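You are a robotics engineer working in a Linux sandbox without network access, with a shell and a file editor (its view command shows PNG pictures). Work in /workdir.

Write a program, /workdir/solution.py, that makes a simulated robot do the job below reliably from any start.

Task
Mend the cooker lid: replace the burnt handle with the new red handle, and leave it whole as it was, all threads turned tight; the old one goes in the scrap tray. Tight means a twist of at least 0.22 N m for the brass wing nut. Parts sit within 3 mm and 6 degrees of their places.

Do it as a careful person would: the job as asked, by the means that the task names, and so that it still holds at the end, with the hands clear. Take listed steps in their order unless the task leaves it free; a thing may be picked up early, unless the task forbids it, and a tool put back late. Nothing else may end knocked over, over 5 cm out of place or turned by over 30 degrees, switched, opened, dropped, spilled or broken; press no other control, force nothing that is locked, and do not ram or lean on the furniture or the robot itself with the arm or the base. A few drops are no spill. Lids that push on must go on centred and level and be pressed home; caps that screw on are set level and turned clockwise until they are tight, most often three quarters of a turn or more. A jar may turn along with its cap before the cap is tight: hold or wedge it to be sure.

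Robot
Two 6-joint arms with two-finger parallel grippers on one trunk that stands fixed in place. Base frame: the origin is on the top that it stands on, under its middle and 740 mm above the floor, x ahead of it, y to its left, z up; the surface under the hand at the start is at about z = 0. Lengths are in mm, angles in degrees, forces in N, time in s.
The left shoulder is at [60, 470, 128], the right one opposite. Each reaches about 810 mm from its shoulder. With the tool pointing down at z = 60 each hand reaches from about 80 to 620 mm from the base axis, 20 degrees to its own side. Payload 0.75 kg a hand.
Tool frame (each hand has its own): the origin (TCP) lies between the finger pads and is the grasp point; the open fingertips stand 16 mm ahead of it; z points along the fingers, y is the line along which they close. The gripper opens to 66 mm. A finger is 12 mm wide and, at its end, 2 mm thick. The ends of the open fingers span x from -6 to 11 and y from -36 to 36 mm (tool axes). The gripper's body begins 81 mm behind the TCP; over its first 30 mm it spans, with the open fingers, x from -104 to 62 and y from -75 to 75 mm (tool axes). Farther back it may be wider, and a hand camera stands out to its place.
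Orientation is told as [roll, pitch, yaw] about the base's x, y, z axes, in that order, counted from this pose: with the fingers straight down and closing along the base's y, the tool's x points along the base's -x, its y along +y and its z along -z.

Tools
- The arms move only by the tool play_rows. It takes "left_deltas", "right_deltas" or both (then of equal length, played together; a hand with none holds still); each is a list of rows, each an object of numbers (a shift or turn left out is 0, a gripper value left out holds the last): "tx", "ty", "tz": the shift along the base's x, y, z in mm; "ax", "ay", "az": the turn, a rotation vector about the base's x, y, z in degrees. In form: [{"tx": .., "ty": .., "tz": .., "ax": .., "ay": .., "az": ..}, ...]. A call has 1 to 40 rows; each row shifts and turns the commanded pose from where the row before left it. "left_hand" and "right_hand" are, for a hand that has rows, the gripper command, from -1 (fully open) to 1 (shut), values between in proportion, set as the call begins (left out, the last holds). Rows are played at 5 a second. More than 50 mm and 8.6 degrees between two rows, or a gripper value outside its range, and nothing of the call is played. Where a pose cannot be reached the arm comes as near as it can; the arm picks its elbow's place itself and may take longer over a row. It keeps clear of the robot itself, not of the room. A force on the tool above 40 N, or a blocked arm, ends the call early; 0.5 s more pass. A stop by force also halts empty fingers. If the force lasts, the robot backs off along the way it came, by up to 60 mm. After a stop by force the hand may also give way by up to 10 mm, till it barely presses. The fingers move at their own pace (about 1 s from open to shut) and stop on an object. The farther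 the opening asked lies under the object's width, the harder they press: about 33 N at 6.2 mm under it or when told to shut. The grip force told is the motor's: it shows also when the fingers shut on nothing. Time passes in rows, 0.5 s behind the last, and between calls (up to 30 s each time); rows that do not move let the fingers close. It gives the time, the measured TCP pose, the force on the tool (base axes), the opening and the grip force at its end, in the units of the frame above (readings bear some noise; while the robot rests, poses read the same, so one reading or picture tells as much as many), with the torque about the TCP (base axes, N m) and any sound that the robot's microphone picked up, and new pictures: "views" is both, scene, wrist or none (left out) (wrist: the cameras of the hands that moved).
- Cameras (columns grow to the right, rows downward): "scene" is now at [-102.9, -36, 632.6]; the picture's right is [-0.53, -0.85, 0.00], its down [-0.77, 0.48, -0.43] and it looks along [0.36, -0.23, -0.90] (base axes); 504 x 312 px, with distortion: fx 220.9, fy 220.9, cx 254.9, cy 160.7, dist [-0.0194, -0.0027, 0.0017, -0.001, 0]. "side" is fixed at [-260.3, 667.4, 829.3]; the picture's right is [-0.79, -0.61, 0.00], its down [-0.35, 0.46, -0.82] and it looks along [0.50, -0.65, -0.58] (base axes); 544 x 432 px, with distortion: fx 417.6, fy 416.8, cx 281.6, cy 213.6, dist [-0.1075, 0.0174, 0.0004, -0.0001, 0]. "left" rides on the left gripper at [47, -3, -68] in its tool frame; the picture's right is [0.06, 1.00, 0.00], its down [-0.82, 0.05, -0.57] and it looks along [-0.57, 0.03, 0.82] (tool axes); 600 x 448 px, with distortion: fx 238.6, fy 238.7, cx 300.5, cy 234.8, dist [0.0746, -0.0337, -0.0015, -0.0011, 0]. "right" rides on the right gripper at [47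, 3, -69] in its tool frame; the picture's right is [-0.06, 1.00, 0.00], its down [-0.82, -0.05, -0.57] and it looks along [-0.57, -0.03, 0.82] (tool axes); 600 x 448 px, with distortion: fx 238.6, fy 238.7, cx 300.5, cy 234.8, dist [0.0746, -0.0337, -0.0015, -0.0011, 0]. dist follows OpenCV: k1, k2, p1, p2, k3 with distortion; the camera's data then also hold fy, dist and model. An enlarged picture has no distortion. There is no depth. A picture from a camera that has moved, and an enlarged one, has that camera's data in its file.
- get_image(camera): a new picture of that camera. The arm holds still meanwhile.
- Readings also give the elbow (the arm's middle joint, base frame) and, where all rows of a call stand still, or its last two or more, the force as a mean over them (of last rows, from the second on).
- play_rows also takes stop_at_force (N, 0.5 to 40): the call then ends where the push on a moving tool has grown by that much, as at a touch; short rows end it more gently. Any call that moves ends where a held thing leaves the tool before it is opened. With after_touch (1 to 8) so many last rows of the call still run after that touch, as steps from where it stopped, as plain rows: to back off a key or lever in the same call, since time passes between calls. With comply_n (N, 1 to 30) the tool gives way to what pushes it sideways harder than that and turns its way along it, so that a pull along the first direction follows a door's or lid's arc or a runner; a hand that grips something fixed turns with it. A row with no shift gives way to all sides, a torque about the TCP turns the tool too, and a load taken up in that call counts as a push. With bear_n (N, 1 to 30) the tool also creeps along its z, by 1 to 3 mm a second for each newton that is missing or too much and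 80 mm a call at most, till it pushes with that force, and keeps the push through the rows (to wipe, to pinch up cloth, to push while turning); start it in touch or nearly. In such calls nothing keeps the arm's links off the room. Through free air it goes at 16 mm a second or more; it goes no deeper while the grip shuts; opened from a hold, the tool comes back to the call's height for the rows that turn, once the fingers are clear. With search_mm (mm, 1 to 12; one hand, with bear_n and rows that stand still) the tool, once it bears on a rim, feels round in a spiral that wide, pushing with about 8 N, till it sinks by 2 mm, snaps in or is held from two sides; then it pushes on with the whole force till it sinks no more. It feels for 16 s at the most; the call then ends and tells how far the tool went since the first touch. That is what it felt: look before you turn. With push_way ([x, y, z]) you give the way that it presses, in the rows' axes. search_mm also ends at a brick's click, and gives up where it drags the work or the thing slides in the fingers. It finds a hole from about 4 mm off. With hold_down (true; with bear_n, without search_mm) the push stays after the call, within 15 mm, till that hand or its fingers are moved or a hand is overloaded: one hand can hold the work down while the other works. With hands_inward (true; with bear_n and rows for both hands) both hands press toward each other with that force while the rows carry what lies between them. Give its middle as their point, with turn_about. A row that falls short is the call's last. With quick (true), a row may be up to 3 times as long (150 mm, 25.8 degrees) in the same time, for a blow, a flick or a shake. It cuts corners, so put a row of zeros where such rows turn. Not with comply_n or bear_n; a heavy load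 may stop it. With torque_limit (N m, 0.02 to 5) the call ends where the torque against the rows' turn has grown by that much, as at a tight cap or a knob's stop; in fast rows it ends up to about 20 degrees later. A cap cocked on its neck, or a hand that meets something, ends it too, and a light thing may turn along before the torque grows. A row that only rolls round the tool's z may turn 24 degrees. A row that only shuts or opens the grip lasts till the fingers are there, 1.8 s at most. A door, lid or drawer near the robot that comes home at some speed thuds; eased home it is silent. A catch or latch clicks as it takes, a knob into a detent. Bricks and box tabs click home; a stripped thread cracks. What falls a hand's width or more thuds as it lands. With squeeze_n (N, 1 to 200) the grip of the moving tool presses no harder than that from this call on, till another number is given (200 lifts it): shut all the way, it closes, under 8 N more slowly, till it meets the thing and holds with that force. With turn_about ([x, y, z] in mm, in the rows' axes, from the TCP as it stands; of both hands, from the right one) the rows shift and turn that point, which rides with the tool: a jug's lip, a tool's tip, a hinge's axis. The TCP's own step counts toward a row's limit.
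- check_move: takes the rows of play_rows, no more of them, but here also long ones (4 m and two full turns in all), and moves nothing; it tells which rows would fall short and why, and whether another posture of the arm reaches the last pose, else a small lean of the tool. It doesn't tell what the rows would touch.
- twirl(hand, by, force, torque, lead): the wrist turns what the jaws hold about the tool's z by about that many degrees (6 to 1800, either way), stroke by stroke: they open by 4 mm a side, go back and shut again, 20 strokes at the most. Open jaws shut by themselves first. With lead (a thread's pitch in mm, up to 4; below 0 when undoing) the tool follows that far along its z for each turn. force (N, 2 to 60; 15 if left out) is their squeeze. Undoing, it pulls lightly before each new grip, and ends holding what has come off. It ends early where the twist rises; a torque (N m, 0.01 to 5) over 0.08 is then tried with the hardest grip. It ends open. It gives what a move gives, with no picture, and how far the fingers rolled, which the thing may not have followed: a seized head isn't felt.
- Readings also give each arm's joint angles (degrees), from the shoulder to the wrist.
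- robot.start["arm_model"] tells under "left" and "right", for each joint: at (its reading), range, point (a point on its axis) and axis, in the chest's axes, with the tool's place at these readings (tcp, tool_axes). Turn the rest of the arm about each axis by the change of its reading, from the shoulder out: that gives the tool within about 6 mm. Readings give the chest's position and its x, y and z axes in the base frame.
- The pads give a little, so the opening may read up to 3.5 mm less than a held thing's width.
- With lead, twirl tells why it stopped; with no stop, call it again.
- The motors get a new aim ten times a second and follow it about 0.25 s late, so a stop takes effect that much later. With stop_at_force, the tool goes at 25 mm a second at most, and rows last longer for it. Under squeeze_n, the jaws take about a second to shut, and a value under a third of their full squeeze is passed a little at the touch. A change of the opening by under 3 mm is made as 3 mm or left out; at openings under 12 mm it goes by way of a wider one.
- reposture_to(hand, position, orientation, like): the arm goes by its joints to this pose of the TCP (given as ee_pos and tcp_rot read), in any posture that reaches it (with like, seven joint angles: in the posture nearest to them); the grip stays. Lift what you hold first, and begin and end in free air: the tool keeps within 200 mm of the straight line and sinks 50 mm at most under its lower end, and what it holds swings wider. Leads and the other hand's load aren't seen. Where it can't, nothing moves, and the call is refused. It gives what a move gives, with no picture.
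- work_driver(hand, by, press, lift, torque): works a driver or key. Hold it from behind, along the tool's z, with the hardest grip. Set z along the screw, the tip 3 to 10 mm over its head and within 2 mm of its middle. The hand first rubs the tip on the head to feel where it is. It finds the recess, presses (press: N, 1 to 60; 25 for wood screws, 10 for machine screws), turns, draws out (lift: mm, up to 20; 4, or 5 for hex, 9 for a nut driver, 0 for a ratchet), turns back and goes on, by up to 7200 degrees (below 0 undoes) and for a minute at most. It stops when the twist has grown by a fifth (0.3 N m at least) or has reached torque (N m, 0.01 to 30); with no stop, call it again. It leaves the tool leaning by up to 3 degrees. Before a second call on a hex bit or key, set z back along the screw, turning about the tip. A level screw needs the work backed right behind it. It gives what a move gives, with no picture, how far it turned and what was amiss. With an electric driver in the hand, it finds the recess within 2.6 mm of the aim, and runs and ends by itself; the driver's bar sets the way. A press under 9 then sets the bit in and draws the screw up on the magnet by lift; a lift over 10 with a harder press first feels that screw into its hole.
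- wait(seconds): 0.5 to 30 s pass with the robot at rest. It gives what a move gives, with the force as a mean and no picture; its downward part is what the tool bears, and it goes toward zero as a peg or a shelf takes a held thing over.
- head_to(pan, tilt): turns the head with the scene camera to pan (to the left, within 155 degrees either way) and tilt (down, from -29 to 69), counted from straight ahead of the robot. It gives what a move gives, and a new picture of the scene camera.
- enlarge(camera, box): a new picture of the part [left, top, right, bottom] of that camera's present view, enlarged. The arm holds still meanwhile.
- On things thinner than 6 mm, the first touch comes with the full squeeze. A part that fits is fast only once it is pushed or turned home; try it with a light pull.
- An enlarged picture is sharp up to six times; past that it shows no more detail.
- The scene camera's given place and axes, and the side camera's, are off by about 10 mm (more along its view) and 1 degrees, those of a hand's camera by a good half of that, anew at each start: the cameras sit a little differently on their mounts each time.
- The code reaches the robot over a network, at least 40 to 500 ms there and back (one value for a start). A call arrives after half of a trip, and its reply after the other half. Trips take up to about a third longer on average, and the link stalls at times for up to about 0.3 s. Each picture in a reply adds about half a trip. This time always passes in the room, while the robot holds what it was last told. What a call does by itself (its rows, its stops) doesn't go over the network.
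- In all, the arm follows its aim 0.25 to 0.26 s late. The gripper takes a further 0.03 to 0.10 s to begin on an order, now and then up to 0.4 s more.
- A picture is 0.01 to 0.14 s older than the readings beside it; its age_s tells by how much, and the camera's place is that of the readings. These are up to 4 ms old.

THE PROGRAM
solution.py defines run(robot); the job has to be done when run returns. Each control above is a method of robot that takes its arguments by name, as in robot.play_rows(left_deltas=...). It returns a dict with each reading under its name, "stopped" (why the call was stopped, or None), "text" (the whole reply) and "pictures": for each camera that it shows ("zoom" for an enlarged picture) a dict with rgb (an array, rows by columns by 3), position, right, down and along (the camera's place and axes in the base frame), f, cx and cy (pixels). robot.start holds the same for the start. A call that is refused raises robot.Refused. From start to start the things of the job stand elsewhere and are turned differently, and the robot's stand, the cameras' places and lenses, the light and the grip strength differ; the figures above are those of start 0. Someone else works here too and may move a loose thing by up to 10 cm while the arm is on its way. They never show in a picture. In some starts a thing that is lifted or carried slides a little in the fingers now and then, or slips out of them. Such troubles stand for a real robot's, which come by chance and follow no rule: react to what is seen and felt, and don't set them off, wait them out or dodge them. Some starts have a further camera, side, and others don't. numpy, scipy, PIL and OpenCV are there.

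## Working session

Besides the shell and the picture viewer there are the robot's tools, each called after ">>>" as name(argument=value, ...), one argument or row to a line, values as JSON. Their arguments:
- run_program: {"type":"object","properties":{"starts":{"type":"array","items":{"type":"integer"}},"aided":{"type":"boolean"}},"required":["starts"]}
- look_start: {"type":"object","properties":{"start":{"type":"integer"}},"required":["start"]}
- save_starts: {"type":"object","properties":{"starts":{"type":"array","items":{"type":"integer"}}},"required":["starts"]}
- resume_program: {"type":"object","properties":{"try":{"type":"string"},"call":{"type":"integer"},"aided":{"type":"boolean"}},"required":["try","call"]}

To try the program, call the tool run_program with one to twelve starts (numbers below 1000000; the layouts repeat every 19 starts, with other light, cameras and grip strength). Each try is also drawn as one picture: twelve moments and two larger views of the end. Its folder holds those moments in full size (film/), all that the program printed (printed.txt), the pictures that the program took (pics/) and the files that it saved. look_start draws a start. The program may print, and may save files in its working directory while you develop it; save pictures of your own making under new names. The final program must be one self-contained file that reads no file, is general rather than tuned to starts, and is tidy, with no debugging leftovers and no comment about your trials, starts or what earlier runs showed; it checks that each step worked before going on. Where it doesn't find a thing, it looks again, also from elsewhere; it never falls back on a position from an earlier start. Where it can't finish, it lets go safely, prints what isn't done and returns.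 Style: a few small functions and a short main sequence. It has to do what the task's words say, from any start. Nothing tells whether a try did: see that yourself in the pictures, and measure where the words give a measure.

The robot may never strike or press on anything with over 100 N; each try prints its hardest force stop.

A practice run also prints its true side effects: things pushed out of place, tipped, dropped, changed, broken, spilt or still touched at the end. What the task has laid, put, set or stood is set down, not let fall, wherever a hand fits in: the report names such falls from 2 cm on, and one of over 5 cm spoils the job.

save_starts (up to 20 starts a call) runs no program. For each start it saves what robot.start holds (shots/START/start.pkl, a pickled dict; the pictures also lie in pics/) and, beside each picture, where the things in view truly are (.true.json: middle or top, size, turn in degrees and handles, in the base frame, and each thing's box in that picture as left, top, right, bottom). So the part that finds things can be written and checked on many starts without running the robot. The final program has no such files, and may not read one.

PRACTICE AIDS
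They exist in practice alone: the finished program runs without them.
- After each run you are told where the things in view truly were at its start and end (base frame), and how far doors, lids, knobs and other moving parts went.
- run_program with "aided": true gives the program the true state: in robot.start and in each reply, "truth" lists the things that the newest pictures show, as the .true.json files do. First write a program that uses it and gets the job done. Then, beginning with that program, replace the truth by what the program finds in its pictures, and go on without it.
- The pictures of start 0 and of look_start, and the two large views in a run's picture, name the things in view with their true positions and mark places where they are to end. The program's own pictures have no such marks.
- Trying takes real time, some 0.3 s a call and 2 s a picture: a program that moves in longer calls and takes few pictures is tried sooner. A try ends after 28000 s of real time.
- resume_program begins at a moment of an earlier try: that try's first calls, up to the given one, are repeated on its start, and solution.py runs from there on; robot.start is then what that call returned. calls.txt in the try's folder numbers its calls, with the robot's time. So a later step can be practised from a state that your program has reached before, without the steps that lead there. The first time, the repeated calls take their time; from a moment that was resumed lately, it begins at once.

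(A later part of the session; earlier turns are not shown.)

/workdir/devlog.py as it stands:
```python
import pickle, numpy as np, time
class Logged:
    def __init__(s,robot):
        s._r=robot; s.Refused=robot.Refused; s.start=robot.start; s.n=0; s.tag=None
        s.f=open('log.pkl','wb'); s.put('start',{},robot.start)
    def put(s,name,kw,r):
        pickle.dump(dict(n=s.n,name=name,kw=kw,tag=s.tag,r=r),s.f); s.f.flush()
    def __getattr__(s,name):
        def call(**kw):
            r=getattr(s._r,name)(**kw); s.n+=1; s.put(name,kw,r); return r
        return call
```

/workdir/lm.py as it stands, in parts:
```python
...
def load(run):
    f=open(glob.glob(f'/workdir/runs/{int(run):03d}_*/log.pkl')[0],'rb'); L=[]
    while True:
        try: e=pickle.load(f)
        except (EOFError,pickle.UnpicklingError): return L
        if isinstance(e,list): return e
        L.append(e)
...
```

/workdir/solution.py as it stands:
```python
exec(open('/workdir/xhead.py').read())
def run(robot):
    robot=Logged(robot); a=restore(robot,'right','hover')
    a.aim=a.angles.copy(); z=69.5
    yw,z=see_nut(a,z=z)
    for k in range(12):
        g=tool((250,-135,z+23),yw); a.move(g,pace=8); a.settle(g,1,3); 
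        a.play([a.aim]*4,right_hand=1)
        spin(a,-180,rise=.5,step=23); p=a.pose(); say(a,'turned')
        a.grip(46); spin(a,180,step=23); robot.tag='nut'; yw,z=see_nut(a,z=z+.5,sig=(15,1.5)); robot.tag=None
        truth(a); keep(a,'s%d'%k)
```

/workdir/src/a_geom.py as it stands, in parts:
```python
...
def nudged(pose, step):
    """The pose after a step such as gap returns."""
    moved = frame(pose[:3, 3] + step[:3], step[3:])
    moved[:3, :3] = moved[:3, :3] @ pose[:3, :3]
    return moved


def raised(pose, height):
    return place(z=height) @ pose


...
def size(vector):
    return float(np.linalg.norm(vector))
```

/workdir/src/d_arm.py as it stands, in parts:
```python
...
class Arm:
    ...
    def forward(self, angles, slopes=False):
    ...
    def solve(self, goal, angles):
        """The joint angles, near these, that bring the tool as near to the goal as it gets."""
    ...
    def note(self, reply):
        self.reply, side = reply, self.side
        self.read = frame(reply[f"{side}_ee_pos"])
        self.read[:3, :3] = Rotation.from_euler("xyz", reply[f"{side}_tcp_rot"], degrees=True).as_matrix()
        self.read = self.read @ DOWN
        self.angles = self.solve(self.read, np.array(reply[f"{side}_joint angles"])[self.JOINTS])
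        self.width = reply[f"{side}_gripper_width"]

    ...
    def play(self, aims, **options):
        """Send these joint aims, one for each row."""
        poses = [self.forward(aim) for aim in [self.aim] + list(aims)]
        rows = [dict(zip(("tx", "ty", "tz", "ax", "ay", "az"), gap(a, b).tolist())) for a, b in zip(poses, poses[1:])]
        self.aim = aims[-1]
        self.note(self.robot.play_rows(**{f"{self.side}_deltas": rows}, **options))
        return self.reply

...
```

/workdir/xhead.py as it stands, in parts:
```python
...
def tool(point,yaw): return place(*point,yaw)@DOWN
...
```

View /workdir/pics/m.png

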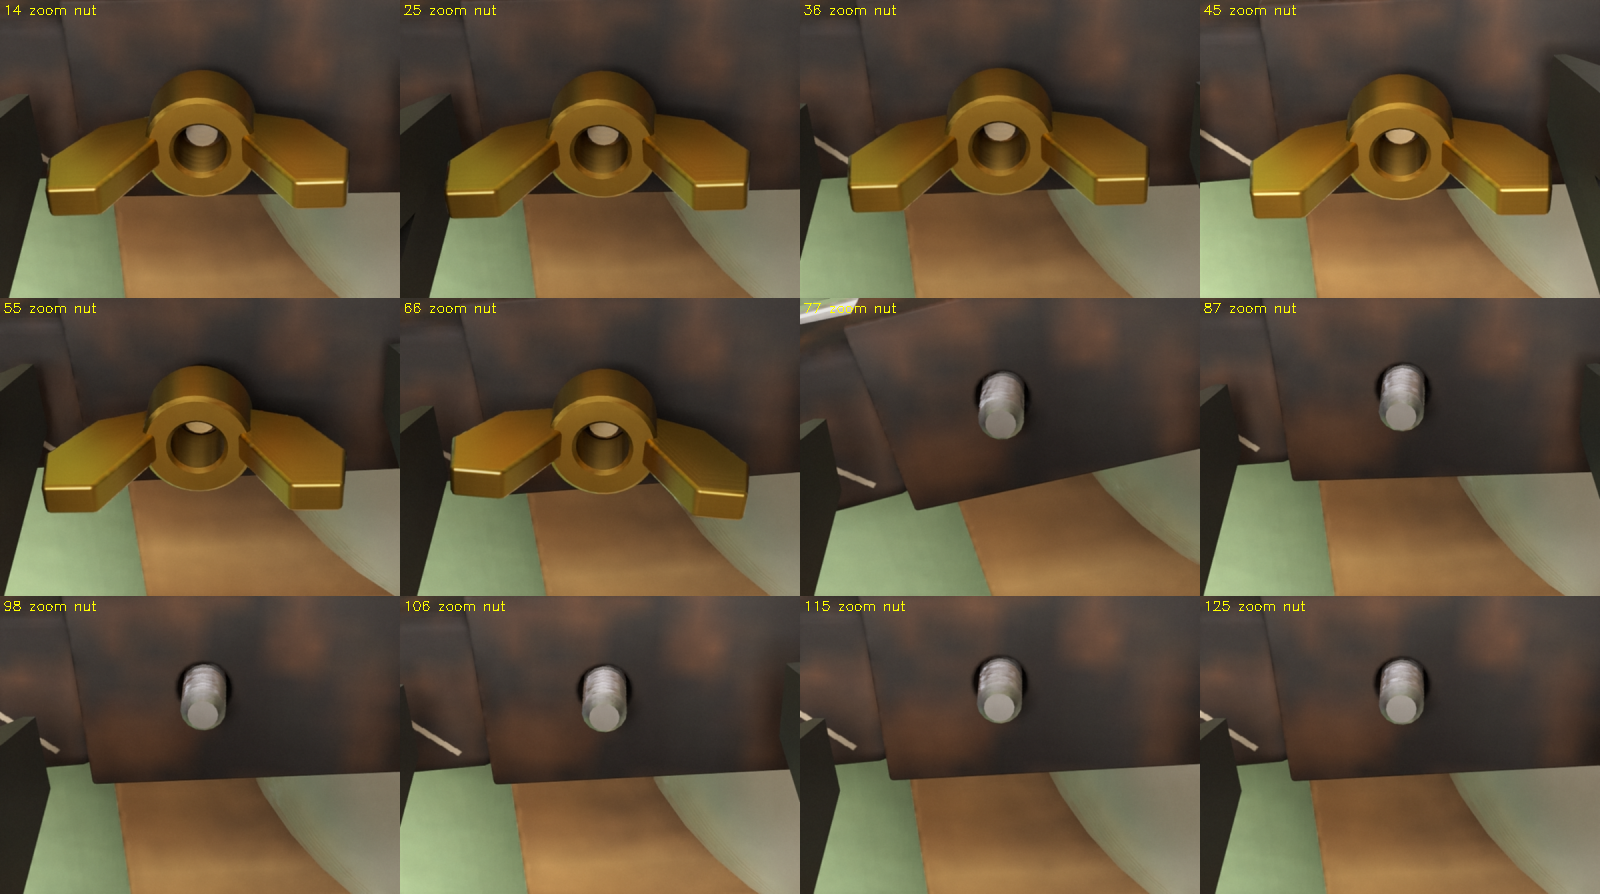

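```bash
cd /workdir && cat > k4.py <<'E'
exec(open('/workdir/xhead.py').read())
from lm import load
import sys
class R: start=pickle.load(open('/workdir/shots/0/start.pkl','rb'))
a=Arm(R,'right')
L=load(sys.argv[1]); lo,hi=int(sys.argv[2]),int(sys.argv[3])
a.note(L[1]['r']); cmd=a.forward(a.angles); aim=a.angles.copy(); last=a.angles.copy()
for e in L[2:]:
    if e['name']!='play_rows': continue
    for row in e['kw']['right_deltas']:
        cmd=nudged(cmd,np.array([row[k] for k in('tx','ty','tz','ax','ay','az')])); aim=a.solve(cmd,aim)
    a.note(e['r'])
    if lo<=e['n']<=hi: print(e['n'],len(e['kw']['right_deltas']),e['kw'].get('right_hand',''),'t%.1f'%e['r']['time'],'aim-q',aim-a.angles,'dq',a.angles-last,'z %.1f'%a.read[2,3],e['r']['right_wrist_force'])
    last=a.angles.copy()
E
python3 k4.py 12 46 126
```

```text
47 1  t221.1 aim-q [-0.13 -0.96  0.04  0.33 -0.82 -0.26] dq [ 0.88 -1.21  0.08 -0.97 -0.88  3.05] z 94.8 [1.8, 2.8, -1.3]
48 1  t222.2 aim-q [-0.19  1.23 -0.27  0.12 -0.35 -0.15] dq [-0.76  0.24 -0.16  1.05  0.22 -1.29] z 93.7 [-1.6, -3.8, -0.6]
49 1  t223.0 aim-q [ 0.25  1.09 -0.15 -0.31 -0.45  0.37] dq [ 0.18  0.44 -0.15 -0.45  0.05 -0.02] z 91.5 [-2.2, -4.3, -0.8]
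50 4 1 t224.7 aim-q [ 0.02  1.11 -0.18  0.28 -0.41 -0.21] dq [ 0.23 -0.02  0.04 -0.59 -0.04  0.58] z 91.6 [-3.0, -7.0, 3.4]
51 8  t226.9 aim-q [ 0.24 -0.49  1.92 -0.53 -3.55 -0.58] dq [  -0.22    1.56   -2.16    0.81    3.23 -179.64] z 91.2 [-2.8, -4.5, 1.0]
52 2 -0.39393939393939403 t228.2 aim-q [ 0.24 -0.57  2.05 -0.45 -3.64  0.29] dq [ 0.    0.08 -0.13 -0.08  0.09 -0.87] z 91.3 [-0.7, -0.9, 0.7]
53 8  t230.5 aim-q [-0.1  -0.5   0.18  0.33 -0.23  0.38] dq [  0.34  -0.06   1.88  -0.78  -3.42 179.91] z 82.8 [3.0, 4.3, 0.4]
57 2  t232.4 aim-q [-0.35 -1.18  0.71  0.49 -0.36  0.17] dq [-0.34 -3.03  0.58  0.75  0.17  1.21] z 100.5 [1.5, 3.4, -1.1]
58 1  t233.2 aim-q [-0.04  1.13  0.39  0.02 -0.54 -0.17] dq [-0.11  0.81  0.35  0.03 -0.36 -0.06] z 93.3 [0.3, 0.7, 1.6]
59 1  t234.1 aim-q [ 0.02  0.99 -0.27  0.13 -0.19 -0.29] dq [ 0.35  0.55 -0.15 -0.4   0.31 -0.06] z 90.4 [-2.0, -3.4, -0.3]
60 1  t235.0 aim-q [-0.4  -0.25 -0.36  0.48 -0.44 -0.27] dq [ 0.03  0.02 -0.07  0.1  -0.13 -0.11] z 90.6 [-0.9, -1.1, -1.6]
61 4 1 t236.7 aim-q [-0.26 -0.25 -0.31  0.29 -0.36 -0.35] dq [-0.14 -0.   -0.05  0.2  -0.08  0.08] z 90.8 [-2.1, -3.5, -5.9]
62 8  t239.1 aim-q [ 0.17 -0.6   2.09 -0.4  -3.49 -0.02] dq [  -0.43    0.31   -2.45    0.69    3.22 -180.33] z 100.4 [-1.6, -3.2, 0.0]
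63 2 -0.39393939393939403 t240.3 aim-q [ 0.16 -0.68  2.28 -0.4  -3.81  0.28] dq [ 0.01  0.08 -0.19 -0.    0.32 -0.3 ] z 100.8 [-2.4, -3.1, 0.4]
64 8  t242.7 aim-q [-0.07 -0.64  0.5   0.27 -0.55 -0.02] dq [  0.23  -0.04   1.78  -0.67  -3.27 180.3 ] z 92.6 [1.1, 1.2, 0.4]
68 2  t244.6 aim-q [-0.17 -0.84  0.51  0.57 -0.66  0.12] dq [ 0.34 -1.01  1.2  -0.48 -0.29  9.53] z 93.8 [2.7, 4.0, 0.3]
69 1  t245.4 aim-q [-0.51  1.18 -0.4   0.67 -0.28 -0.45] dq [-0.15  0.49 -0.08  0.48  0.19  0.47] z 90.8 [-2.0, -3.6, -2.0]
70 1  t246.3 aim-q [-0.37  1.01 -0.39  0.4  -0.24 -0.46] dq [-0.23  0.3  -0.42  0.07 -0.1  -0.66] z 90.8 [-2.6, -3.4, -0.3]
71 1  t247.2 aim-q [-0.08 -0.6  -0.24  0.09 -0.21 -0.16] dq [ 0.04  0.05 -0.11 -0.06  0.25 -0.03] z 91.0 [0.2, 0.3, -2.0]
72 4 1 t248.9 aim-q [-0.05 -0.54 -0.04  0.19 -0.44 -0.17] dq [-0.02 -0.06 -0.2  -0.1   0.23  0.  ] z 92.4 [-0.7, -1.8, 0.2]
73 8  t251.1 aim-q [ 0.44 -0.66  2.06 -0.94 -3.28  0.07] dq [  -0.49    0.08   -2.16    1.13    2.93 -180.24] z 102.1 [-0.5, -2.0, -0.5]
74 2 -0.39393939393939403 t252.6 aim-q [ 0.42 -0.66  2.1  -0.87 -3.48  0.73] dq [ 0.01  0.   -0.04 -0.07  0.2  -0.66] z 102.3 [-1.2, -2.9, -1.1]
75 8  t254.9 aim-q [-0.05 -0.62  0.54  0.38 -0.54  0.19] dq [  0.47  -0.04   1.57  -1.25  -2.94 180.55] z 95.2 [2.1, 2.1, -0.4]
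79 2  t256.8 aim-q [ 0.03 -0.8   0.53  0.23 -0.71 -0.16] dq [  0.2   -0.58   1.34   0.54  -0.85 -10.67] z 92.6 [1.5, 4.9, -0.7]
80 1  t257.6 aim-q [-0.09  1.18 -0.37 -0.02 -0.17 -0.11] dq [-0.04  0.26 -0.08 -0.37  0.42 -0.28] z 91.3 [-2.5, -3.8, -1.1]
81 1  t258.5 aim-q [-0.11  1.1  -0.19 -0.01 -0.29  0.12] dq [-0.03  0.16 -0.58 -0.02  0.05 -0.14] z 93.0 [-1.1, -3.5, -0.9]
82 4 1 t260.6 aim-q [-0.06  0.9  -0.01 -0.05 -0.41  0.09] dq [-0.05  0.2  -0.18  0.04  0.12  0.03] z 92.5 [0.4, -0.8, 1.3]
83 8  t262.8 aim-q [ 0.26 -0.35  1.78 -0.63 -3.21 -0.28] dq [  -0.32    1.21   -1.85    0.58    2.89 -179.63] z 93.1 [-2.3, -2.3, -1.5]
84 2 -0.39393939393939403 t264.5 aim-q [ 0.23 -0.47  2.06 -0.56 -3.41  0.38] dq [ 0.02  0.12 -0.27 -0.07  0.21 -0.66] z 93.6 [-1.5, -3.2, -1.2]
85 8  t266.9 aim-q [ 0.09 -0.44  0.39  0.11 -0.51  0.44] dq [  0.14  -0.02   1.67  -0.68  -2.9  179.94] z 85.8 [1.8, 2.5, 0.0]
89 1  t268.7 aim-q [-0.01 -0.54  0.22  0.49 -0.58 -0.29] dq [ 0.45 -3.4   1.44 -0.07 -0.74  1.38] z 102.0 [2.8, 4.1, -0.3]
90 1  t269.6 aim-q [-0.45  1.49 -0.64  0.43 -0.21 -0.66] dq [-0.11  1.68 -0.32  0.41  0.64 -0.71] z 92.1 [-1.6, -3.5, -0.6]
91 1  t270.5 aim-q [-0.15  1.2  -0.43 -0.16 -0.68 -0.47] dq [-0.43  0.42 -0.57  0.07 -0.18 -0.37] z 92.0 [-1.9, -2.7, 0.2]
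92 1  t271.4 aim-q [ 0.08 -0.71  0.17  0.18 -0.39 -0.31] dq [ 0.42 -0.29  0.06 -0.66 -0.34  0.19] z 93.8 [2.2, 4.0, -0.1]
93 4 1 t273.5 aim-q [ 0.07 -0.59  0.15  0.22 -0.35 -0.23] dq [ 0.01 -0.11  0.02 -0.04 -0.05 -0.08] z 94.5 [1.0, 2.5, -0.8]
94 8  t275.8 aim-q [ 0.2  -0.7   2.42 -0.38 -3.72 -0.42] dq [  -0.13    0.07   -2.32    0.6     3.46 -179.82] z 105.1 [-1.7, -3.2, -0.7]
95 2 -0.39393939393939403 t277.5 aim-q [ 0.16 -0.67  2.46 -0.33 -3.84  0.22] dq [ 0.04 -0.03 -0.04 -0.05  0.12 -0.64] z 105.5 [-0.4, -2.0, 0.0]
96 8  t279.8 aim-q [ 0.02 -0.69  0.74  0.13 -0.71  0.59] dq [  0.14   0.02   1.72  -0.46  -3.13 179.63] z 97.2 [2.9, 3.4, -0.1]
100 1  t281.6 aim-q [-0.21 -0.65  0.74  0.57 -0.36  0.09] dq [ 0.03 -0.07  0.77  0.18 -0.16  1.29] z 93.9 [2.0, 3.1, -0.2]
101 4 1 t283.6 aim-q [-0.18 -0.56  0.41  0.45 -0.56 -0.34] dq [-0.03 -0.09  0.33  0.12  0.2   0.43] z 92.9 [2.0, 3.3, -0.7]
102 8  t285.9 aim-q [ 0.18 -0.62  2.24 -0.36 -3.63 -0.64] dq [  -0.36    0.02   -1.88    0.8     3.16 -179.7 ] z 101.7 [-1.7, -3.3, -0.1]
103 2 -0.39393939393939403 t287.5 aim-q [ 0.13 -0.68  2.38 -0.3  -3.76  0.09] dq [ 0.05  0.06 -0.14 -0.06  0.14 -0.73] z 102.0 [-1.4, -3.4, -0.4]
104 8  t290.2 aim-q [ 0.02 -0.69  0.75  0.14 -0.67  0.01] dq [  0.1    0.01   1.63  -0.44  -3.09 180.08] z 94.1 [1.4, 3.3, 0.4]
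108 1  t292.0 aim-q [-0.15 -0.67  0.15  0.17 -0.73 -0.63] dq [ 0.29 -0.04  0.16 -0.68 -0.25 -0.01] z 93.7 [0.2, -0.1, -2.7]
109 1  t292.9 aim-q [-0.59 -0.43 -0.26  0.66 -0.26 -0.78] dq [-0.09 -0.04 -0.1   0.21 -0.   -0.28] z 94.4 [-0.9, -0.6, -2.8]
110 4 1 t295.0 aim-q [-0.35 -0.3  -0.01  0.3  -0.45 -0.26] dq [-0.25 -0.13 -0.25  0.37  0.19 -0.52] z 96.4 [-0.2, -1.0, -2.3]
111 8  t297.2 aim-q [ 0.09 -0.55  2.22 -0.34 -3.57 -0.87] dq [  -0.43    0.21   -2.28    0.63    3.21 -179.39] z 105.9 [-0.1, -2.0, 0.6]
112 2 -0.39393939393939403 t298.9 aim-q [ 0.05 -0.59  2.32 -0.32 -3.81  0.  ] dq [ 0.03  0.04 -0.1  -0.01  0.24 -0.87] z 106.1 [-2.1, -2.5, -0.7]
113 8  t301.2 aim-q [-0.06 -0.51  0.69  0.02 -0.71  0.07] dq [  0.11  -0.08   1.63  -0.35  -3.1  179.93] z 98.8 [1.5, 3.5, -1.1]
117 1  t302.8 aim-q [ 0.19 -0.77  0.87 -0.19 -0.94  0.18] dq [ 0.51  0.01  1.18 -0.61 -0.43  0.73] z 93.1 [3.0, 4.1, 0.3]
118 1  t303.7 aim-q [-0.06 -0.83  0.12  0.26 -0.77 -0.07] dq [ 0.04 -0.01 -0.08 -0.15  0.14  0.09] z 93.6 [-0.8, -0.4, -2.5]
119 1  t304.5 aim-q [-0.3  -0.81 -0.01  0.53 -0.85 -0.34] dq [-0.06 -0.09 -0.11  0.16 -0.06 -0.04] z 94.7 [0.3, 0.4, -2.0]
120 4 1 t306.6 aim-q [-0.29 -0.58  0.    0.41 -0.47 -0.26] dq [-0.02 -0.23 -0.01  0.13 -0.39 -0.08] z 96.3 [0.7, 1.9, -1.3]
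121 8  t308.9 aim-q [ 0.29 -0.61  2.46 -0.48 -4.01 -0.29] dq [  -0.58    0.     -2.51    0.89    3.64 -179.97] z 108.3 [-2.6, -3.3, -1.3]
122 2 -0.39393939393939403 t310.6 aim-q [ 0.29 -0.64  2.55 -0.49 -4.06  0.21] dq [ 0.01  0.02 -0.09  0.    0.05 -0.5 ] z 108.6 [-0.2, -1.2, 0.1]
123 8  t312.9 aim-q [ 0.1  -0.63  0.64 -0.03 -0.77  0.64] dq [  0.19  -0.01   1.91  -0.45  -3.3  179.56] z 99.5 [1.3, 3.9, -0.9]
```

```bash
cd /workdir && cat runs/010_start0/solution.py; cat > k4.py <<'E'
exec(open('/workdir/xhead.py').read())
from lm import load
import sys
class R: start=pickle.load(open('/workdir/shots/0/start.pkl','rb'))
a=Arm(R,'right')
L=load(sys.argv[1]); lo,hi=int(sys.argv[2]),int(sys.argv[3])
a.note(L[1]['r']); aim=a.angles.copy()
if len(sys.argv)>4: aim=pickle.load(open(f'state_{sys.argv[4]}.pkl','rb'))['aim']
cmd=a.forward(aim); last=a.angles.copy(); lp=a.read
for e in L[2:]:
    if e['name']!='play_rows': continue
    for row in e['kw']['right_deltas']:
        cmd=nudged(cmd,np.array([row[k] for k in('tx','ty','tz','ax','ay','az')])); aim=a.solve(cmd,aim)
    a.note(e['r'])
    if lo<=e['n']<=hi: print(e['n'],len(e['kw']['right_deltas']),str(e['kw'].get('right_hand',''))[:4],'aim-q',aim-a.angles,'q6 %.0f'%a.angles[5],'cmd-read',gap(a.read,cmd),'z %.1f'%a.read[2,3],e['r']['right_wrist_force'])
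    last=a.angles.copy()
print('final aim-q',aim-a.angles)
E
python3 k4.py 10 0 200 hover | cut -c1-190
```

```text
exec(open('/workdir/xhead.py').read())
def run(robot):
    robot=Logged(robot); a=restore(robot,'right','hover')
    a.grip(50); see_nut(a); z=66
    for k in range(7):
        g=tool((250,-135,z+23),0); a.move(g,pace=8); a.settle(g,1,3); 
        a.grip(0); a.play([a.aim]*2); say(a,'shut'); 
        if k==0:
            see_nut(a); keep(a,'tips')
            for i in range(3): spin(a,-10); say(a,'turn %.1f'%(a.angles[5]-a.aim[5]))
            spin(a,-150,rise=.5)
        else: spin(a,-180,rise=.5)
        say(a,'turned'); truth(a)
        a.grip(50); spin(a,180); yw,z=see_nut(a,z=z+.5,sig=(15,1.5))
        if z>73: break
3 2 -0.5 aim-q [-0.41  0.51 -1.1   0.32  0.03 -0.46] q6 62 cmd-read [ 4.12  3.99  1.87  0.6   0.01 -0.07] z 108.7 [-0.1, -3.9, -0.4]
6 3  aim-q [-0.38  0.69 -0.38  0.54 -0.17 -0.63] q6 62 cmd-read [ 1.75  1.47 -3.01  0.06  0.51  0.03] z 88.5 [0.3, 0.2, 1.3]
7 1  aim-q [-0.46  0.79 -0.72  0.44  0.29 -0.95] q6 62 cmd-read [ 2.69  1.29 -1.99 -0.18  0.52  0.29] z 85.2 [-0.6, 0.9, 1.3]
8 1  aim-q [-0.5   0.69 -1.44  0.28  0.65 -0.54] q6 61 cmd-read [ 4.73  3.52  2.11  0.18  0.17 -0.11] z 84.5 [-2.1, -3.6, -1.6]
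9 1  aim-q [-0.34 -0.1  -1.26  0.14 -0.   -0.13] q6 62 cmd-read [ 4.99  5.38  6.83  1.26 -0.52 -0.27] z 86.6 [-0.9, -2.1, -1.5]
10 2 1.0 aim-q [-0.26 -0.07 -1.24  0.24 -0.   -0.19] q6 62 cmd-read [ 4.19  5.68  6.53  1.26 -0.43 -0.16] z 86.9 [-2.4, -4.6, 0.5]
11 2  aim-q [-0.26 -0.07 -1.24  0.24 -0.   -0.19] q6 62 cmd-read [ 4.19  5.68  6.53  1.26 -0.43 -0.16] z 86.9 [-3.2, -4.6, 0.0]
14 1  aim-q [-0.31 -0.1  -1.23  0.33  0.02 -1.7 ] q6 53 cmd-read [ 4.18  5.49  6.63  1.2  -0.35  1.25] z 86.8 [-2.2, -1.7, -0.4]
15 1  aim-q [-0.32 -0.12 -1.18  0.3   0.02 -1.1 ] q6 43 cmd-read [ 4.17  5.21  6.53  1.2  -0.35  0.66] z 86.9 [-2.4, -2.7, -1.0]
16 1  aim-q [-0.3  -0.1  -1.2   0.24  0.04 -0.86] q6 32 cmd-read [ 4.26  5.22  6.53  1.17 -0.4   0.46] z 86.9 [-3.3, -1.8, 2.5]
17 8  aim-q [-0.17 -0.48 -0.72 -0.63 -1.04 -0.61] q6 -118 cmd-read [ 6.5   5.59  6.92  1.68 -1.53  0.74] z 87.0 [-5.0, -6.7, -0.5]
19 2 -0.5 aim-q [-0.16 -0.5  -0.53 -0.59 -1.05 -0.1 ] q6 -118 cmd-read [ 5.8   4.79  6.12  1.59 -1.43  0.23] z 87.8 [-0.6, -2.0, 0.0]
20 9  aim-q [-0.33 -0.46 -0.88  0.52  0.37 -0.49] q6 62 cmd-read [ 2.39  3.07  7.34  1.04 -0.04 -0.08] z 86.6 [1.4, 1.0, -1.9]
23 1  aim-q [-0.32 -0.92 -0.86  0.57  0.61 -0.69] q6 62 cmd-read [ 1.83  2.56 10.27  1.24 -0.09  0.11] z 89.0 [2.0, 3.4, -0.1]
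24 1  aim-q [-0.51  0.92 -1.64  0.46  0.11 -0.69] q6 62 cmd-read [ 5.61  6.19  1.48  0.7   0.09 -0.02] z 84.8 [-1.4, -2.8, 0.0]
25 1  aim-q [-0.64  0.18 -1.44  0.85  0.15 -0.92] q6 62 cmd-read [ 4.96  5.63  5.63  1.29  0.16 -0.08] z 85.8 [-1.6, -2.1, 0.5]
26 1  aim-q [-0.72 -1.3  -0.75  0.67  0.35 -0.89] q6 62 cmd-read [ 4.21  1.82 12.42  1.74 -0.26 -0.12] z 87.4 [0.9, 2.7, -1.4]
27 2 1.0 aim-q [-0.51 -1.19 -0.81  0.58  0.04 -0.73] q6 61 cmd-read [ 3.81  3.62 12.02  1.94 -0.46 -0.01] z 87.8 [2.8, 5.0, -0.7]
28 2  aim-q [-0.51 -1.19 -0.81  0.58  0.04 -0.73] q6 61 cmd-read [ 3.81  3.62 12.02  1.94 -0.46 -0.01] z 87.8 [3.5, 3.7, -0.2]
29 9  aim-q [ 0.03 -1.23 -0.59 -0.56 -0.38 -0.59] q6 -119 cmd-read [ 3.91  3.93 11.4   1.67 -1.49  0.85] z 88.9 [0.1, 2.7, -9.8]
31 2 -0.5 aim-q [ 0.03 -1.24 -0.16 -0.51 -1.08  0.11] q6 -119 cmd-read [ 3.71  4.13  9.4   1.98 -1.57  0.17] z 90.9 [0.7, 1.4, -0.7]
32 9  aim-q [-0.27 -0.99 -0.7   0.48  0.29 -0.04] q6 61 cmd-read [ 1.91  2.8  10.12  1.44 -0.27 -0.44] z 90.2 [0.4, 2.0, -1.8]
35 1  aim-q [-0.16  0.83 -0.48  0.25  0.18 -0.58] q6 62 cmd-read [ 0.96  1.15 -3.42 -0.39  0.45  0.3 ] z 87.0 [0.5, -0.1, 1.1]
36 1  aim-q [-0.68  0.03 -0.63  0.49  0.69 -0.88] q6 62 cmd-read [ 3.24 -0.61  2.72  0.08  0.44 -0.04] z 85.2 [0.0, 1.3, -0.5]
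37 1  aim-q [-0.52 -1.06 -1.17  0.58  0.46 -0.76] q6 61 cmd-read [ 4.14  3.98 12.81  1.77 -0.37 -0.02] z 86.9 [1.1, 3.0, -1.8]
38 1  aim-q [-0.31  0.5  -1.59  0.5   0.03 -0.84] q6 62 cmd-read [ 4.42  7.16  4.17  1.1  -0.08  0.32] z 87.4 [-1.2, -2.2, -0.3]
39 2 1.0 aim-q [-0.31  0.46 -1.44  0.7  -0.2  -0.92] q6 62 cmd-read [3.82 7.46 3.77 1.29 0.02 0.33] z 87.8 [-1.9, -7.1, 2.5]
40 2  aim-q [-0.31  0.46 -1.44  0.7  -0.2  -0.92] q6 62 cmd-read [3.82 7.46 3.77 1.29 0.02 0.33] z 87.8 [-2.7, -8.0, 1.4]
41 9  aim-q [ 0.09 -0.13 -0.59 -0.41 -1.59 -0.91] q6 -118 cmd-read [ 4.73  7.68  3.87  1.84 -1.38  1.23] z 88.2 [-4.9, -6.8, -0.1]
43 2 -0.5 aim-q [ 0.09 -0.17 -0.33 -0.33 -1.29 -0.23] q6 -119 cmd-read [ 3.33  5.58  2.87  1.44 -1.08  0.52] z 89.2 [-0.8, -2.2, -0.1]
44 9  aim-q [-0.31 -0.19 -0.51  0.57 -0.06 -0.24] q6 61 cmd-read [ 1.72  2.55  3.68  0.89  0.11 -0.3 ] z 88.4 [0.7, 0.6, -0.1]
47 1  aim-q [-0.35 -1.27 -0.3   0.58  0.21 -0.3 ] q6 61 cmd-read [ 1.24  1.2   9.99  1.44 -0.17 -0.29] z 87.9 [1.6, 2.0, -0.4]
48 1  aim-q [-0.42  0.92 -1.22  0.57  0.32 -0.9 ] q6 62 cmd-read [ 3.34  3.94 -0.48  0.18  0.47  0.22] z 87.5 [-2.0, -2.5, 0.1]
49 1  aim-q [-0.43  0.85 -1.47  0.6   0.48 -1.09] q6 61 cmd-read [3.75 4.72 1.15 0.33 0.42 0.38] z 85.9 [-1.4, -3.6, -0.9]
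50 1  aim-q [-0.4   0.22 -1.11  0.51  0.04 -0.96] q6 61 cmd-read [3.72 4.62 3.75 0.92 0.02 0.35] z 88.7 [-1.7, -3.1, -1.0]
51 2 1.0 aim-q [-0.46  0.2  -1.06  0.66 -0.02 -0.98] q6 61 cmd-read [3.62 4.62 3.65 1.01 0.13 0.26] z 88.8 [-0.4, -3.1, -0.1]
52 2  aim-q [-0.46  0.2  -1.06  0.66 -0.02 -0.98] q6 61 cmd-read [3.62 4.62 3.65 1.01 0.13 0.26] z 88.8 [-0.9, -2.4, -0.2]
53 9  aim-q [ 0.14 -0.4  -0.24 -0.5  -1.07 -0.66] q6 -119 cmd-read [ 3.03  4.43  3.95  1.27 -1.18  1.04] z 89.0 [-0.2, -1.1, -0.1]
55 2 -0.5 aim-q [ 0.11 -0.47 -0.03 -0.48 -1.4  -0.09] q6 -120 cmd-read [ 3.13  4.43  3.45  1.48 -1.26  0.45] z 89.5 [0.2, -2.9, -0.8]
56 9  aim-q [-0.27 -0.38 -0.59  0.46  0.02 -0.21] q6 60 cmd-read [ 1.93  2.81  5.36  1.02 -0.07 -0.25] z 87.6 [1.5, 2.5, 0.2]
59 1  aim-q [-0.31 -1.39 -0.1   0.4  -0.56 -0.73] q6 62 cmd-read [ 2.18  2.51 10.    1.95 -0.62  0.3 ] z 90.5 [2.8, 3.9, -0.4]
60 1  aim-q [-0.46  0.94 -0.53  0.37 -0.07 -0.6 ] q6 61 cmd-read [ 2.89  1.3  -3.86 -0.17  0.46 -0.01] z 89.2 [-0.6, -0.1, 1.0]
61 1  aim-q [-0.22  0.85 -1.37  0.38  0.68 -0.38] q6 61 cmd-read [ 2.54  4.    0.69 -0.01  0.37 -0.04] z 85.9 [-1.4, -3.8, -0.6]
62 1  aim-q [-0.27  0.1  -1.06  0.72  0.13 -0.78] q6 62 cmd-read [2.05 4.91 4.35 1.   0.21 0.21] z 89.2 [-0.1, -1.6, -0.9]
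63 2 1.0 aim-q [-0.29  0.04 -0.97  0.68 -0.04 -0.87] q6 62 cmd-read [2.35 4.91 4.35 1.11 0.11 0.31] z 89.2 [0.2, -4.1, -0.6]
64 2  aim-q [-0.33  0.06 -1.01  0.78  0.02 -0.96] q6 62 cmd-read [2.35 4.91 4.35 1.1  0.21 0.31] z 89.2 [0.1, -4.6, 0.4]
65 9  aim-q [ 0.4  -0.38 -0.4  -0.11 -0.57 -0.33] q6 -119 cmd-read [-0.04  5.13  4.54  1.14 -0.7   0.8 ] z 89.5 [2.0, 0.7, -7.3]
67 2 -0.5 aim-q [ 0.27 -0.43 -0.24 -0.43 -0.95  0.18] q6 -119 cmd-read [ 1.86  4.63  4.14  1.26 -1.09  0.3 ] z 89.9 [-2.1, -2.2, -1.6]
68 9  aim-q [-0.26 -0.42 -0.62  0.39 -0.03 -0.02] q6 61 cmd-read [ 2.26  3.1   5.85  1.12 -0.18 -0.39] z 88.2 [-0.2, -0.2, -1.1]
71 1  aim-q [-0.62 -1.07 -0.4   0.57 -0.35 -0.91] q6 62 cmd-read [ 3.93  2.32  9.24  1.79 -0.38  0.09] z 91.2 [2.3, 3.7, 0.5]
72 1  aim-q [-0.72  1.03 -1.17  0.85  0.13 -1.09] q6 61 cmd-read [ 4.4   3.62 -1.52  0.32  0.69  0.02] z 88.6 [-1.7, -1.9, 0.0]
73 1  aim-q [-0.52  0.91 -1.36  0.64 -0.18 -1.11] q6 61 cmd-read [4.86 5.95 0.23 0.78 0.24 0.33] z 86.8 [-1.9, -3.2, 0.2]
74 1  aim-q [-0.36 -0.18 -0.97  0.47 -0.36 -1.07] q6 61 cmd-read [ 3.96  5.46  5.94  1.47 -0.32  0.54] z 89.5 [-1.6, -1.9, -0.3]
75 2 1.0 aim-q [-0.2  -0.16 -0.98  0.92 -0.68 -0.8 ] q6 61 cmd-read [ 2.26  7.66  5.84  1.96 -0.09  0.27] z 89.6 [-2.1, -7.5, 0.0]
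76 2  aim-q [-0.2  -0.16 -0.98  0.92 -0.68 -0.8 ] q6 61 cmd-read [ 2.26  7.66  5.84  1.96 -0.09  0.27] z 89.6 [-1.9, -6.8, -0.9]
77 9  aim-q [-0.12 -0.49 -0.53 -0.76 -2.03 -0.78] q6 -119 cmd-read [ 7.57  7.67  6.13  2.34 -2.    1.05] z 89.8 [-6.2, -11.1, -5.6]
79 2 -0.5 aim-q [-0.13 -0.51 -0.02 -0.61 -1.7   0.26] q6 -120 cmd-read [ 5.37  4.37  3.83  1.74 -1.51 -0.07] z 92.1 [-1.1, -2.4, -1.5]
80 9  aim-q [-0.28 -0.44 -0.44  0.46 -0.21  0.03] q6 60 cmd-read [ 1.97  2.75  5.14  1.16 -0.13 -0.48] z 90.8 [2.1, 1.1, 0.1]
83 1  aim-q [-0.27 -1.19 -0.11  0.53 -0.08 -0.32] q6 62 cmd-read [ 0.84  1.31  8.52  1.43 -0.21 -0.16] z 89.6 [2.1, 3.7, -0.7]
84 1  aim-q [-0.44  0.79 -0.96  0.64 -0.16 -1.13] q6 62 cmd-read [ 3.35  4.26 -0.79  0.51  0.36  0.44] z 89.2 [0.0, -0.9, 1.3]
85 1  aim-q [-0.57  1.02 -1.3   0.75  0.26 -1.29] q6 61 cmd-read [ 3.98  4.19 -0.8   0.27  0.61  0.39] z 87.7 [-1.5, -3.2, -0.4]
86 1  aim-q [-0.6   0.56 -1.14  0.62 -0.37 -1.06] q6 61 cmd-read [5.26 5.33 1.63 1.05 0.07 0.22] z 89.7 [-1.6, -2.3, -0.3]
87 2 1.0 aim-q [-0.55  0.47 -0.97  0.62 -0.45 -1.01] q6 61 cmd-read [4.66 4.93 1.43 1.05 0.07 0.22] z 89.9 [-3.3, -4.8, 0.8]
88 2  aim-q [-0.55  0.47 -0.97  0.62 -0.45 -1.01] q6 61 cmd-read [4.66 4.93 1.43 1.05 0.07 0.22] z 89.9 [-3.4, -4.8, 1.6]
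89 9  aim-q [-0.04  0.   -0.29 -0.53 -1.47 -0.39] q6 -120 cmd-read [ 4.88  5.05  1.52  1.31 -1.24  0.61] z 90.3 [-4.8, -6.7, -0.4]
91 2 -0.5 aim-q [-0.04 -0.05 -0.22 -0.53 -1.47  0.12] q6 -120 cmd-read [ 4.68  4.75  1.52  1.32 -1.23  0.11] z 90.3 [-1.0, -2.6, -0.5]
92 9  aim-q [-0.18 -0.03 -0.56  0.16 -0.21 -0.14] q6 60 cmd-read [ 2.47  3.02  2.93  0.77 -0.25 -0.1 ] z 88.9 [1.7, 1.5, 0.8]
final aim-q [-0.18 -0.03 -0.56  0.16 -0.21 -0.14]
```

```bash
cd /workdir && cat > solution.py <<'E'
exec(open('/workdir/xhead.py').read())
def run(robot):
    robot=Logged(robot); rng=np.random.default_rng(1); data=[]
    for side,s in (('right',-1),('left',1)):
        a=Arm(robot,side); a.PLAY=np.zeros(6)
        def go(pose,q6):
            q=a.solve(pose,a.aim); q[5]=q6
            n=int(max(size(gap(a.forward(a.aim),a.forward(q))[:3])/25,abs(q-a.aim)[5]/7.5,abs(q-a.aim)[:5].max()/4))+1
            aims=[a.aim+(q-a.aim)*k/n for k in range(1,n+1)]; q0=a.angles.copy()
            for i in range(0,n,40): a.play(aims[i:i+40])
            r=a.reply; data.append((side,a.aim.copy(),q0,a.angles.copy(),r[side+'_wrist_force'],r[side+'_torque'],r['stopped']))
        go(raised(a.read,max(0,260-a.read[2,3])),a.aim[5])
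        for c in ((300,s*250,250),(300,s*20,200)):
            go(tool(c,0),0)
            for k in range(22):
                go(tool(np.array(c)+rng.uniform(-1,1,3)*[25,25,25],0),np.clip(a.aim[5]+rng.uniform(-110,110),-160,160))
        go(tool((300,s*400,300),0),0)
    pickle.dump((data,{k:robot.start[k] for k in robot.start}),open('id.pkl','wb'))
E
```

```text
(no output)
```

>>> run_program(
  starts=[0,1,2,3],
)

```text
start 0: the program crashed; ended at 121 s after 54 calls; force stops 0; side effects: none; picture: runs/013_start0/film.png
truly, at the start (base frame, mm): red handle middle [64.0, -147.0, 8.0], turned -57.0 degrees; brass wing nut middle [250.0, -75.0, 76.0], turned -90.0 degrees; brass wing nut middle [250.0, -135.0, 76.0], turned -90.0 degrees; burnt handle middle [250.0, -152.0, 58.0], turned -90.0 degrees; scrap top [331.0, -407.0, 4.0], turned -81.0 degrees; scrap tray middle [331.0, -407.0, 15.0], turned -81.0 degrees
truly, at the end (base frame, mm): red handle middle [64.0, -147.0, 8.0], turned -57.0 degrees; brass wing nut middle [250.0, -75.0, 76.0], turned -90.0 degrees; brass wing nut middle [250.0, -135.0, 76.0], turned -90.0 degrees; burnt handle middle [250.0, -152.0, 58.0], turned -90.0 degrees; scrap top [331.0, -407.0, 4.0], turned -81.0 degrees; scrap tray middle [331.0, -407.0, 15.0], turned -81.0 degrees; leaflet middle [564.0, 43.0, 133.0], turned -84.0 degrees
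Traceback (most recent call last):
  File "solution.py", line 16, in run
    go(tool(np.array(c)+rng.uniform(-1,1,3)*[25,25,25],0),np.clip(a.aim[5]+rng.uniform(-110,110),-160,160))
    ~~^^^^^^^^^^^^^^^^^^^^^^^^^^^^^^^^^^^^^^^^^^^^^^^^^^^^^^^^^^^^^^^^^^^^^^^^^^^^^^^^^^^^^^^^^^^^^^^^^^^^^
  File "solution.py", line 10, in go
    for i in range(0,n,40): a.play(aims[i:i+40])
                            ~~~~~~^^^^^^^^^^^^^^
  File "/workdir/src/d_arm.py", line 76, in play
    self.note(self.robot.play_rows(**{f"{self.side}_deltas": rows}, **options))
              ~~~~~~~~~~~~~~~~~~~~^^^^^^^^^^^^^^^^^^^^^^^^^^^^^^^^^^^^^^^^^^^^
  File "/workdir/devlog.py", line 10, in call
    r=getattr(s._r,name)(**kw); s.n+=1; s.put(name,kw,r); return r
Refused: row 1 steps farther than a row can; nothing moved

start 1: the program crashed; ended at 118 s after 54 calls; force stops 0; side effects: none; picture: runs/013_start1/film.png
truly, at the start (base frame, mm): red handle middle [135.0, -194.0, 8.0], turned -180.0 degrees; brass wing nut middle [350.0, -75.0, 76.0], turned -90.0 degrees; brass wing nut middle [350.0, -135.0, 76.0], turned -90.0 degrees; burnt handle middle [350.0, -152.0, 58.0], turned -90.0 degrees; scrap top [349.0, -359.0, 4.0], turned -16.0 degrees; scrap tray middle [349.0, -359.0, 15.0], turned -16.0 degrees
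truly, at the end (base frame, mm): red handle middle [135.0, -194.0, 8.0], turned -180.0 degrees; brass wing nut middle [350.0, -75.0, 76.0], turned -90.0 degrees; brass wing nut middle [350.0, -135.0, 76.0], turned -90.0 degrees; burnt handle middle [350.0, -152.0, 58.0], turned -90.0 degrees; scrap top [349.0, -359.0, 4.0], turned -16.0 degrees; scrap tray middle [349.0, -359.0, 15.0], turned -16.0 degrees
Traceback (most recent call last):
  File "solution.py", line 16, in run
    go(tool(np.array(c)+rng.uniform(-1,1,3)*[25,25,25],0),np.clip(a.aim[5]+rng.uniform(-110,110),-160,160))
    ~~^^^^^^^^^^^^^^^^^^^^^^^^^^^^^^^^^^^^^^^^^^^^^^^^^^^^^^^^^^^^^^^^^^^^^^^^^^^^^^^^^^^^^^^^^^^^^^^^^^^^^
  File "solution.py", line 10, in go
    for i in range(0,n,40): a.play(aims[i:i+40])
                            ~~~~~~^^^^^^^^^^^^^^
  File "/workdir/src/d_arm.py", line 76, in play
    self.note(self.robot.play_rows(**{f"{self.side}_deltas": rows}, **options))
              ~~~~~~~~~~~~~~~~~~~~^^^^^^^^^^^^^^^^^^^^^^^^^^^^^^^^^^^^^^^^^^^^
  File "/workdir/devlog.py", line 10, in call
    r=getattr(s._r,name)(**kw); s.n+=1; s.put(name,kw,r); return r
Refused: row 1 steps farther than a row can; nothing moved

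start 2: the program crashed; ended at 124 s after 54 calls; force stops 1, the hardest at 40 N; side effects: none; picture: runs/013_start2/film.png
truly, at the start (base frame, mm): red handle middle [104.0, -109.0, 8.0], turned 108.0 degrees; brass wing nut middle [350.0, 75.0, 76.0], turned -90.0 degrees; brass wing nut middle [350.0, 15.0, 76.0], turned -90.0 degrees; burnt handle middle [350.0, -2.0, 58.0], turned -90.0 degrees; scrap top [342.0, -209.0, 4.0], turned 120.0 degrees; scrap tray middle [342.0, -209.0, 15.0], turned 120.0 degrees; leaflet middle [632.0, 60.0, 133.0], turned -96.0 degrees
truly, at the end (base frame, mm): red handle middle [104.0, -109.0, 8.0], turned 108.0 degrees; brass wing nut middle [350.0, 75.0, 76.0], turned -90.0 degrees; brass wing nut middle [350.0, 15.0, 76.0], turned -90.0 degrees; burnt handle middle [350.0, -2.0, 58.0], turned -90.0 degrees; scrap top [342.0, -209.0, 4.0], turned 120.0 degrees; scrap tray middle [342.0, -209.0, 15.0], turned 120.0 degrees; leaflet middle [632.0, 60.0, 133.0], turned -96.0 degrees
Traceback (most recent call last):
  File "solution.py", line 16, in run
    go(tool(np.array(c)+rng.uniform(-1,1,3)*[25,25,25],0),np.clip(a.aim[5]+rng.uniform(-110,110),-160,160))
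    ~~^^^^^^^^^^^^^^^^^^^^^^^^^^^^^^^^^^^^^^^^^^^^^^^^^^^^^^^^^^^^^^^^^^^^^^^^^^^^^^^^^^^^^^^^^^^^^^^^^^^^^
  File "solution.py", line 10, in go
    for i in range(0,n,40): a.play(aims[i:i+40])
                            ~~~~~~^^^^^^^^^^^^^^
  File "/workdir/src/d_arm.py", line 76, in play
    self.note(self.robot.play_rows(**{f"{self.side}_deltas": rows}, **options))
              ~~~~~~~~~~~~~~~~~~~~^^^^^^^^^^^^^^^^^^^^^^^^^^^^^^^^^^^^^^^^^^^^
  File "/workdir/devlog.py", line 10, in call
    r=getattr(s._r,name)(**kw); s.n+=1; s.put(name,kw,r); return r
Refused: row 1 steps farther than a row can; nothing moved

start 3: the program crashed; ended at 124 s after 54 calls; force stops 0; side effects: none; picture: runs/013_start3/film.png
truly, at the start (base frame, mm): red handle middle [74.0, -169.0, 8.0], turned -38.0 degrees; brass wing nut middle [250.0, 25.0, 76.0], turned -90.0 degrees; brass wing nut middle [250.0, -35.0, 76.0], turned -90.0 degrees; burnt handle middle [250.0, -52.0, 58.0], turned -90.0 degrees; scrap top [340.0, -245.0, 4.0], turned 78.0 degrees; scrap tray middle [340.0, -245.0, 15.0], turned 78.0 degrees; leaflet middle [523.0, 151.0, 133.0], turned -90.0 degrees
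truly, at the end (base frame, mm): red handle middle [74.0, -169.0, 8.0], turned -38.0 degrees; brass wing nut middle [250.0, 25.0, 76.0], turned -90.0 degrees; brass wing nut middle [250.0, -35.0, 76.0], turned -90.0 degrees; burnt handle middle [250.0, -52.0, 58.0], turned -90.0 degrees; scrap top [340.0, -245.0, 4.0], turned 78.0 degrees; leaflet middle [523.0, 151.0, 133.0], turned -90.0 degrees; scrap tray middle [340.0, -245.0, 15.0], turned 78.0 degrees
Traceback (most recent call last):
  File "solution.py", line 16, in run
    go(tool(np.array(c)+rng.uniform(-1,1,3)*[25,25,25],0),np.clip(a.aim[5]+rng.uniform(-110,110),-160,160))
    ~~^^^^^^^^^^^^^^^^^^^^^^^^^^^^^^^^^^^^^^^^^^^^^^^^^^^^^^^^^^^^^^^^^^^^^^^^^^^^^^^^^^^^^^^^^^^^^^^^^^^^^
  File "solution.py", line 10, in go
    for i in range(0,n,40): a.play(aims[i:i+40])
                            ~~~~~~^^^^^^^^^^^^^^
  File "/workdir/src/d_arm.py", line 76, in play
    self.note(self.robot.play_rows(**{f"{self.side}_deltas": rows}, **options))
              ~~~~~~~~~~~~~~~~~~~~^^^^^^^^^^^^^^^^^^^^^^^^^^^^^^^^^^^^^^^^^^^^
  File "/workdir/devlog.py", line 10, in call
    r=getattr(s._r,name)(**kw); s.n+=1; s.put(name,kw,r); return r
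Refused: row 1 steps farther than a row can; nothing moved
```

```bash
cd /workdir && cat > k5.py <<'E'
exec(open('/workdir/xhead.py').read())
import sys
def loadp(p):
    f=open(p,'rb');L=[]
    while True:
        try: L.append(pickle.load(f))
        except EOFError: return L
def series(L,side):
    class R: start=L[0]['r']
    a=Arm(R,side); aim=a.angles.copy(); cmd=a.forward(aim); out=[]
    for e in L[1:]:
        if e['name']!='play_rows' or side+'_deltas' not in e['kw']: continue
        q0=a.angles.copy()
        for row in e['kw'][side+'_deltas']:
            cmd=nudged(cmd,np.array([row[k] for k in('tx','ty','tz','ax','ay','az')])); aim=a.solve(cmd,aim)
        a.note(e['r']); out.append((aim.copy(),q0,a.angles.copy(),e))
    return a,out
if __name__=='__main__':
  for d in sorted(glob.glob(f'runs/{sys.argv[1]}_*')):
   for side in ('right','left'):
    a,S=series(loadp(d+'/log.pkl'),side)
    for i,(aim,q0,q,e) in enumerate(S):
        if e['r']['stopped']: print(d,e['n'],e['r']['stopped'],e['r'][side+'_ee_pos'],e['r'][side+'_wrist_force'],e['r']['left_ee_pos']); S=S[:i]; break
    if len(S)<15: continue
    print(d,side)
    for j in range(6):
        X=[];Y=[]
        for aim,q0,q,e in S[2:]:
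            if abs(q-q0)[j]<0.8: continue
            P,J=a.forward(q,True); ax=J[3:,j]
            X.append([1,np.sign(q-q0)[j],ax@np.cross(P[:3,0],[0,0,-1]),ax@np.cross(P[:3,1],[0,0,-1]),np.degrees(J[2,j])/400 if j in(1,2) else (q[5]/100 if j==5 else 0)]); Y.append((aim-q)[j])
        X=np.array(X);Y=np.array(Y); c=np.linalg.solve(X.T@X+1e-2*np.eye(5),X.T@Y)
        print('  j',j,len(Y),'bias,half,gx,gy,arm',c,'rms %.2f'%np.std(Y-X@c))
E
python3 k5.py 013
```

```text
runs/013_start0 right
  j 0 38 bias,half,gx,gy,arm [-0.1   0.14  0.    0.    0.  ] rms 0.25
  j 1 37 bias,half,gx,gy,arm [ 0.86  1.06 -0.81  0.2   2.16] rms 0.36
  j 2 40 bias,half,gx,gy,arm [10.58  0.38  1.19 -0.3  13.41] rms 0.61
  j 3 3 bias,half,gx,gy,arm [ 0.04 -0.37 -0.24 -0.03  0.  ] rms 0.00
  j 4 40 bias,half,gx,gy,arm [-0.97  0.19 -1.19  0.24  0.  ] rms 0.44
  j 5 40 bias,half,gx,gy,arm [-0.17  0.37 -1.9   1.84 -0.09] rms 0.20
runs/013_start1 right
  j 0 38 bias,half,gx,gy,arm [-0.02  0.16  0.    0.    0.  ] rms 0.26
  j 1 36 bias,half,gx,gy,arm [ 0.72  1.13 -0.89  0.18  2.05] rms 0.40
  j 2 40 bias,half,gx,gy,arm [ 9.06  0.59  1.3  -0.25 11.24] rms 0.96
  j 3 6 bias,half,gx,gy,arm [-0.12 -0.51 -0.17 -0.22  0.  ] rms 0.06
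  j 4 40 bias,half,gx,gy,arm [-0.97  0.32 -1.21  0.33  0.  ] rms 0.56
  j 5 40 bias,half,gx,gy,arm [-0.05  0.3  -0.59  2.07 -0.1 ] rms 0.22
runs/013_start2 26 stopped in row 10 (left hand): the force on the tool passed its limit at 40 N (the readings are from after the stop) (hand on the other arm); the commanded pose is now the measured one [330.8, -50.3, 216.0] [-9.1, -5.6, 0.0] [330.2, 135.6, 242.9]
runs/013_start2 right
  j 0 21 bias,half,gx,gy,arm [0.27 0.17 0.   0.   0.  ] rms 0.67
  j 1 16 bias,half,gx,gy,arm [-4.11  0.9  -0.55  0.82 -3.94] rms 0.20
  j 2 19 bias,half,gx,gy,arm [ 1.28  0.59  0.79 -0.83  0.05] rms 0.36
  j 3 11 bias,half,gx,gy,arm [-0.05  0.02 -0.78  0.83  0.  ] rms 0.06
  j 4 18 bias,half,gx,gy,arm [-1.59  0.24 -0.77  1.01  0.  ] rms 0.23
  j 5 23 bias,half,gx,gy,arm [ 0.13  0.3  -1.78  7.74 -0.41] rms 0.36
runs/013_start3 25 stopped in row 13 (left hand): the arm was blocked (hand on the other arm); the commanded pose is now the measured one [339.5, -122.8, 252.1] [5.3, -0.1, 6.9] [302.5, 13.9, 226.6]
runs/013_start3 right
  j 0 21 bias,half,gx,gy,arm [-0.02  0.07  0.    0.    0.  ] rms 0.43
  j 1 15 bias,half,gx,gy,arm [-0.33  0.94 -0.53  0.46  0.53] rms 0.09
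  j 2 18 bias,half,gx,gy,arm [ 0.35  0.43  0.51 -0.51 -0.1 ] rms 0.13
  j 3 6 bias,half,gx,gy,arm [ 0.03  0.32 -0.88  0.8   0.  ] rms 0.04
  j 4 17 bias,half,gx,gy,arm [-0.92  0.15 -0.7   0.56  0.  ] rms 0.17
  j 5 22 bias,half,gx,gy,arm [ 0.05  0.36 -1.34  3.58 -0.52] rms 0.27
```

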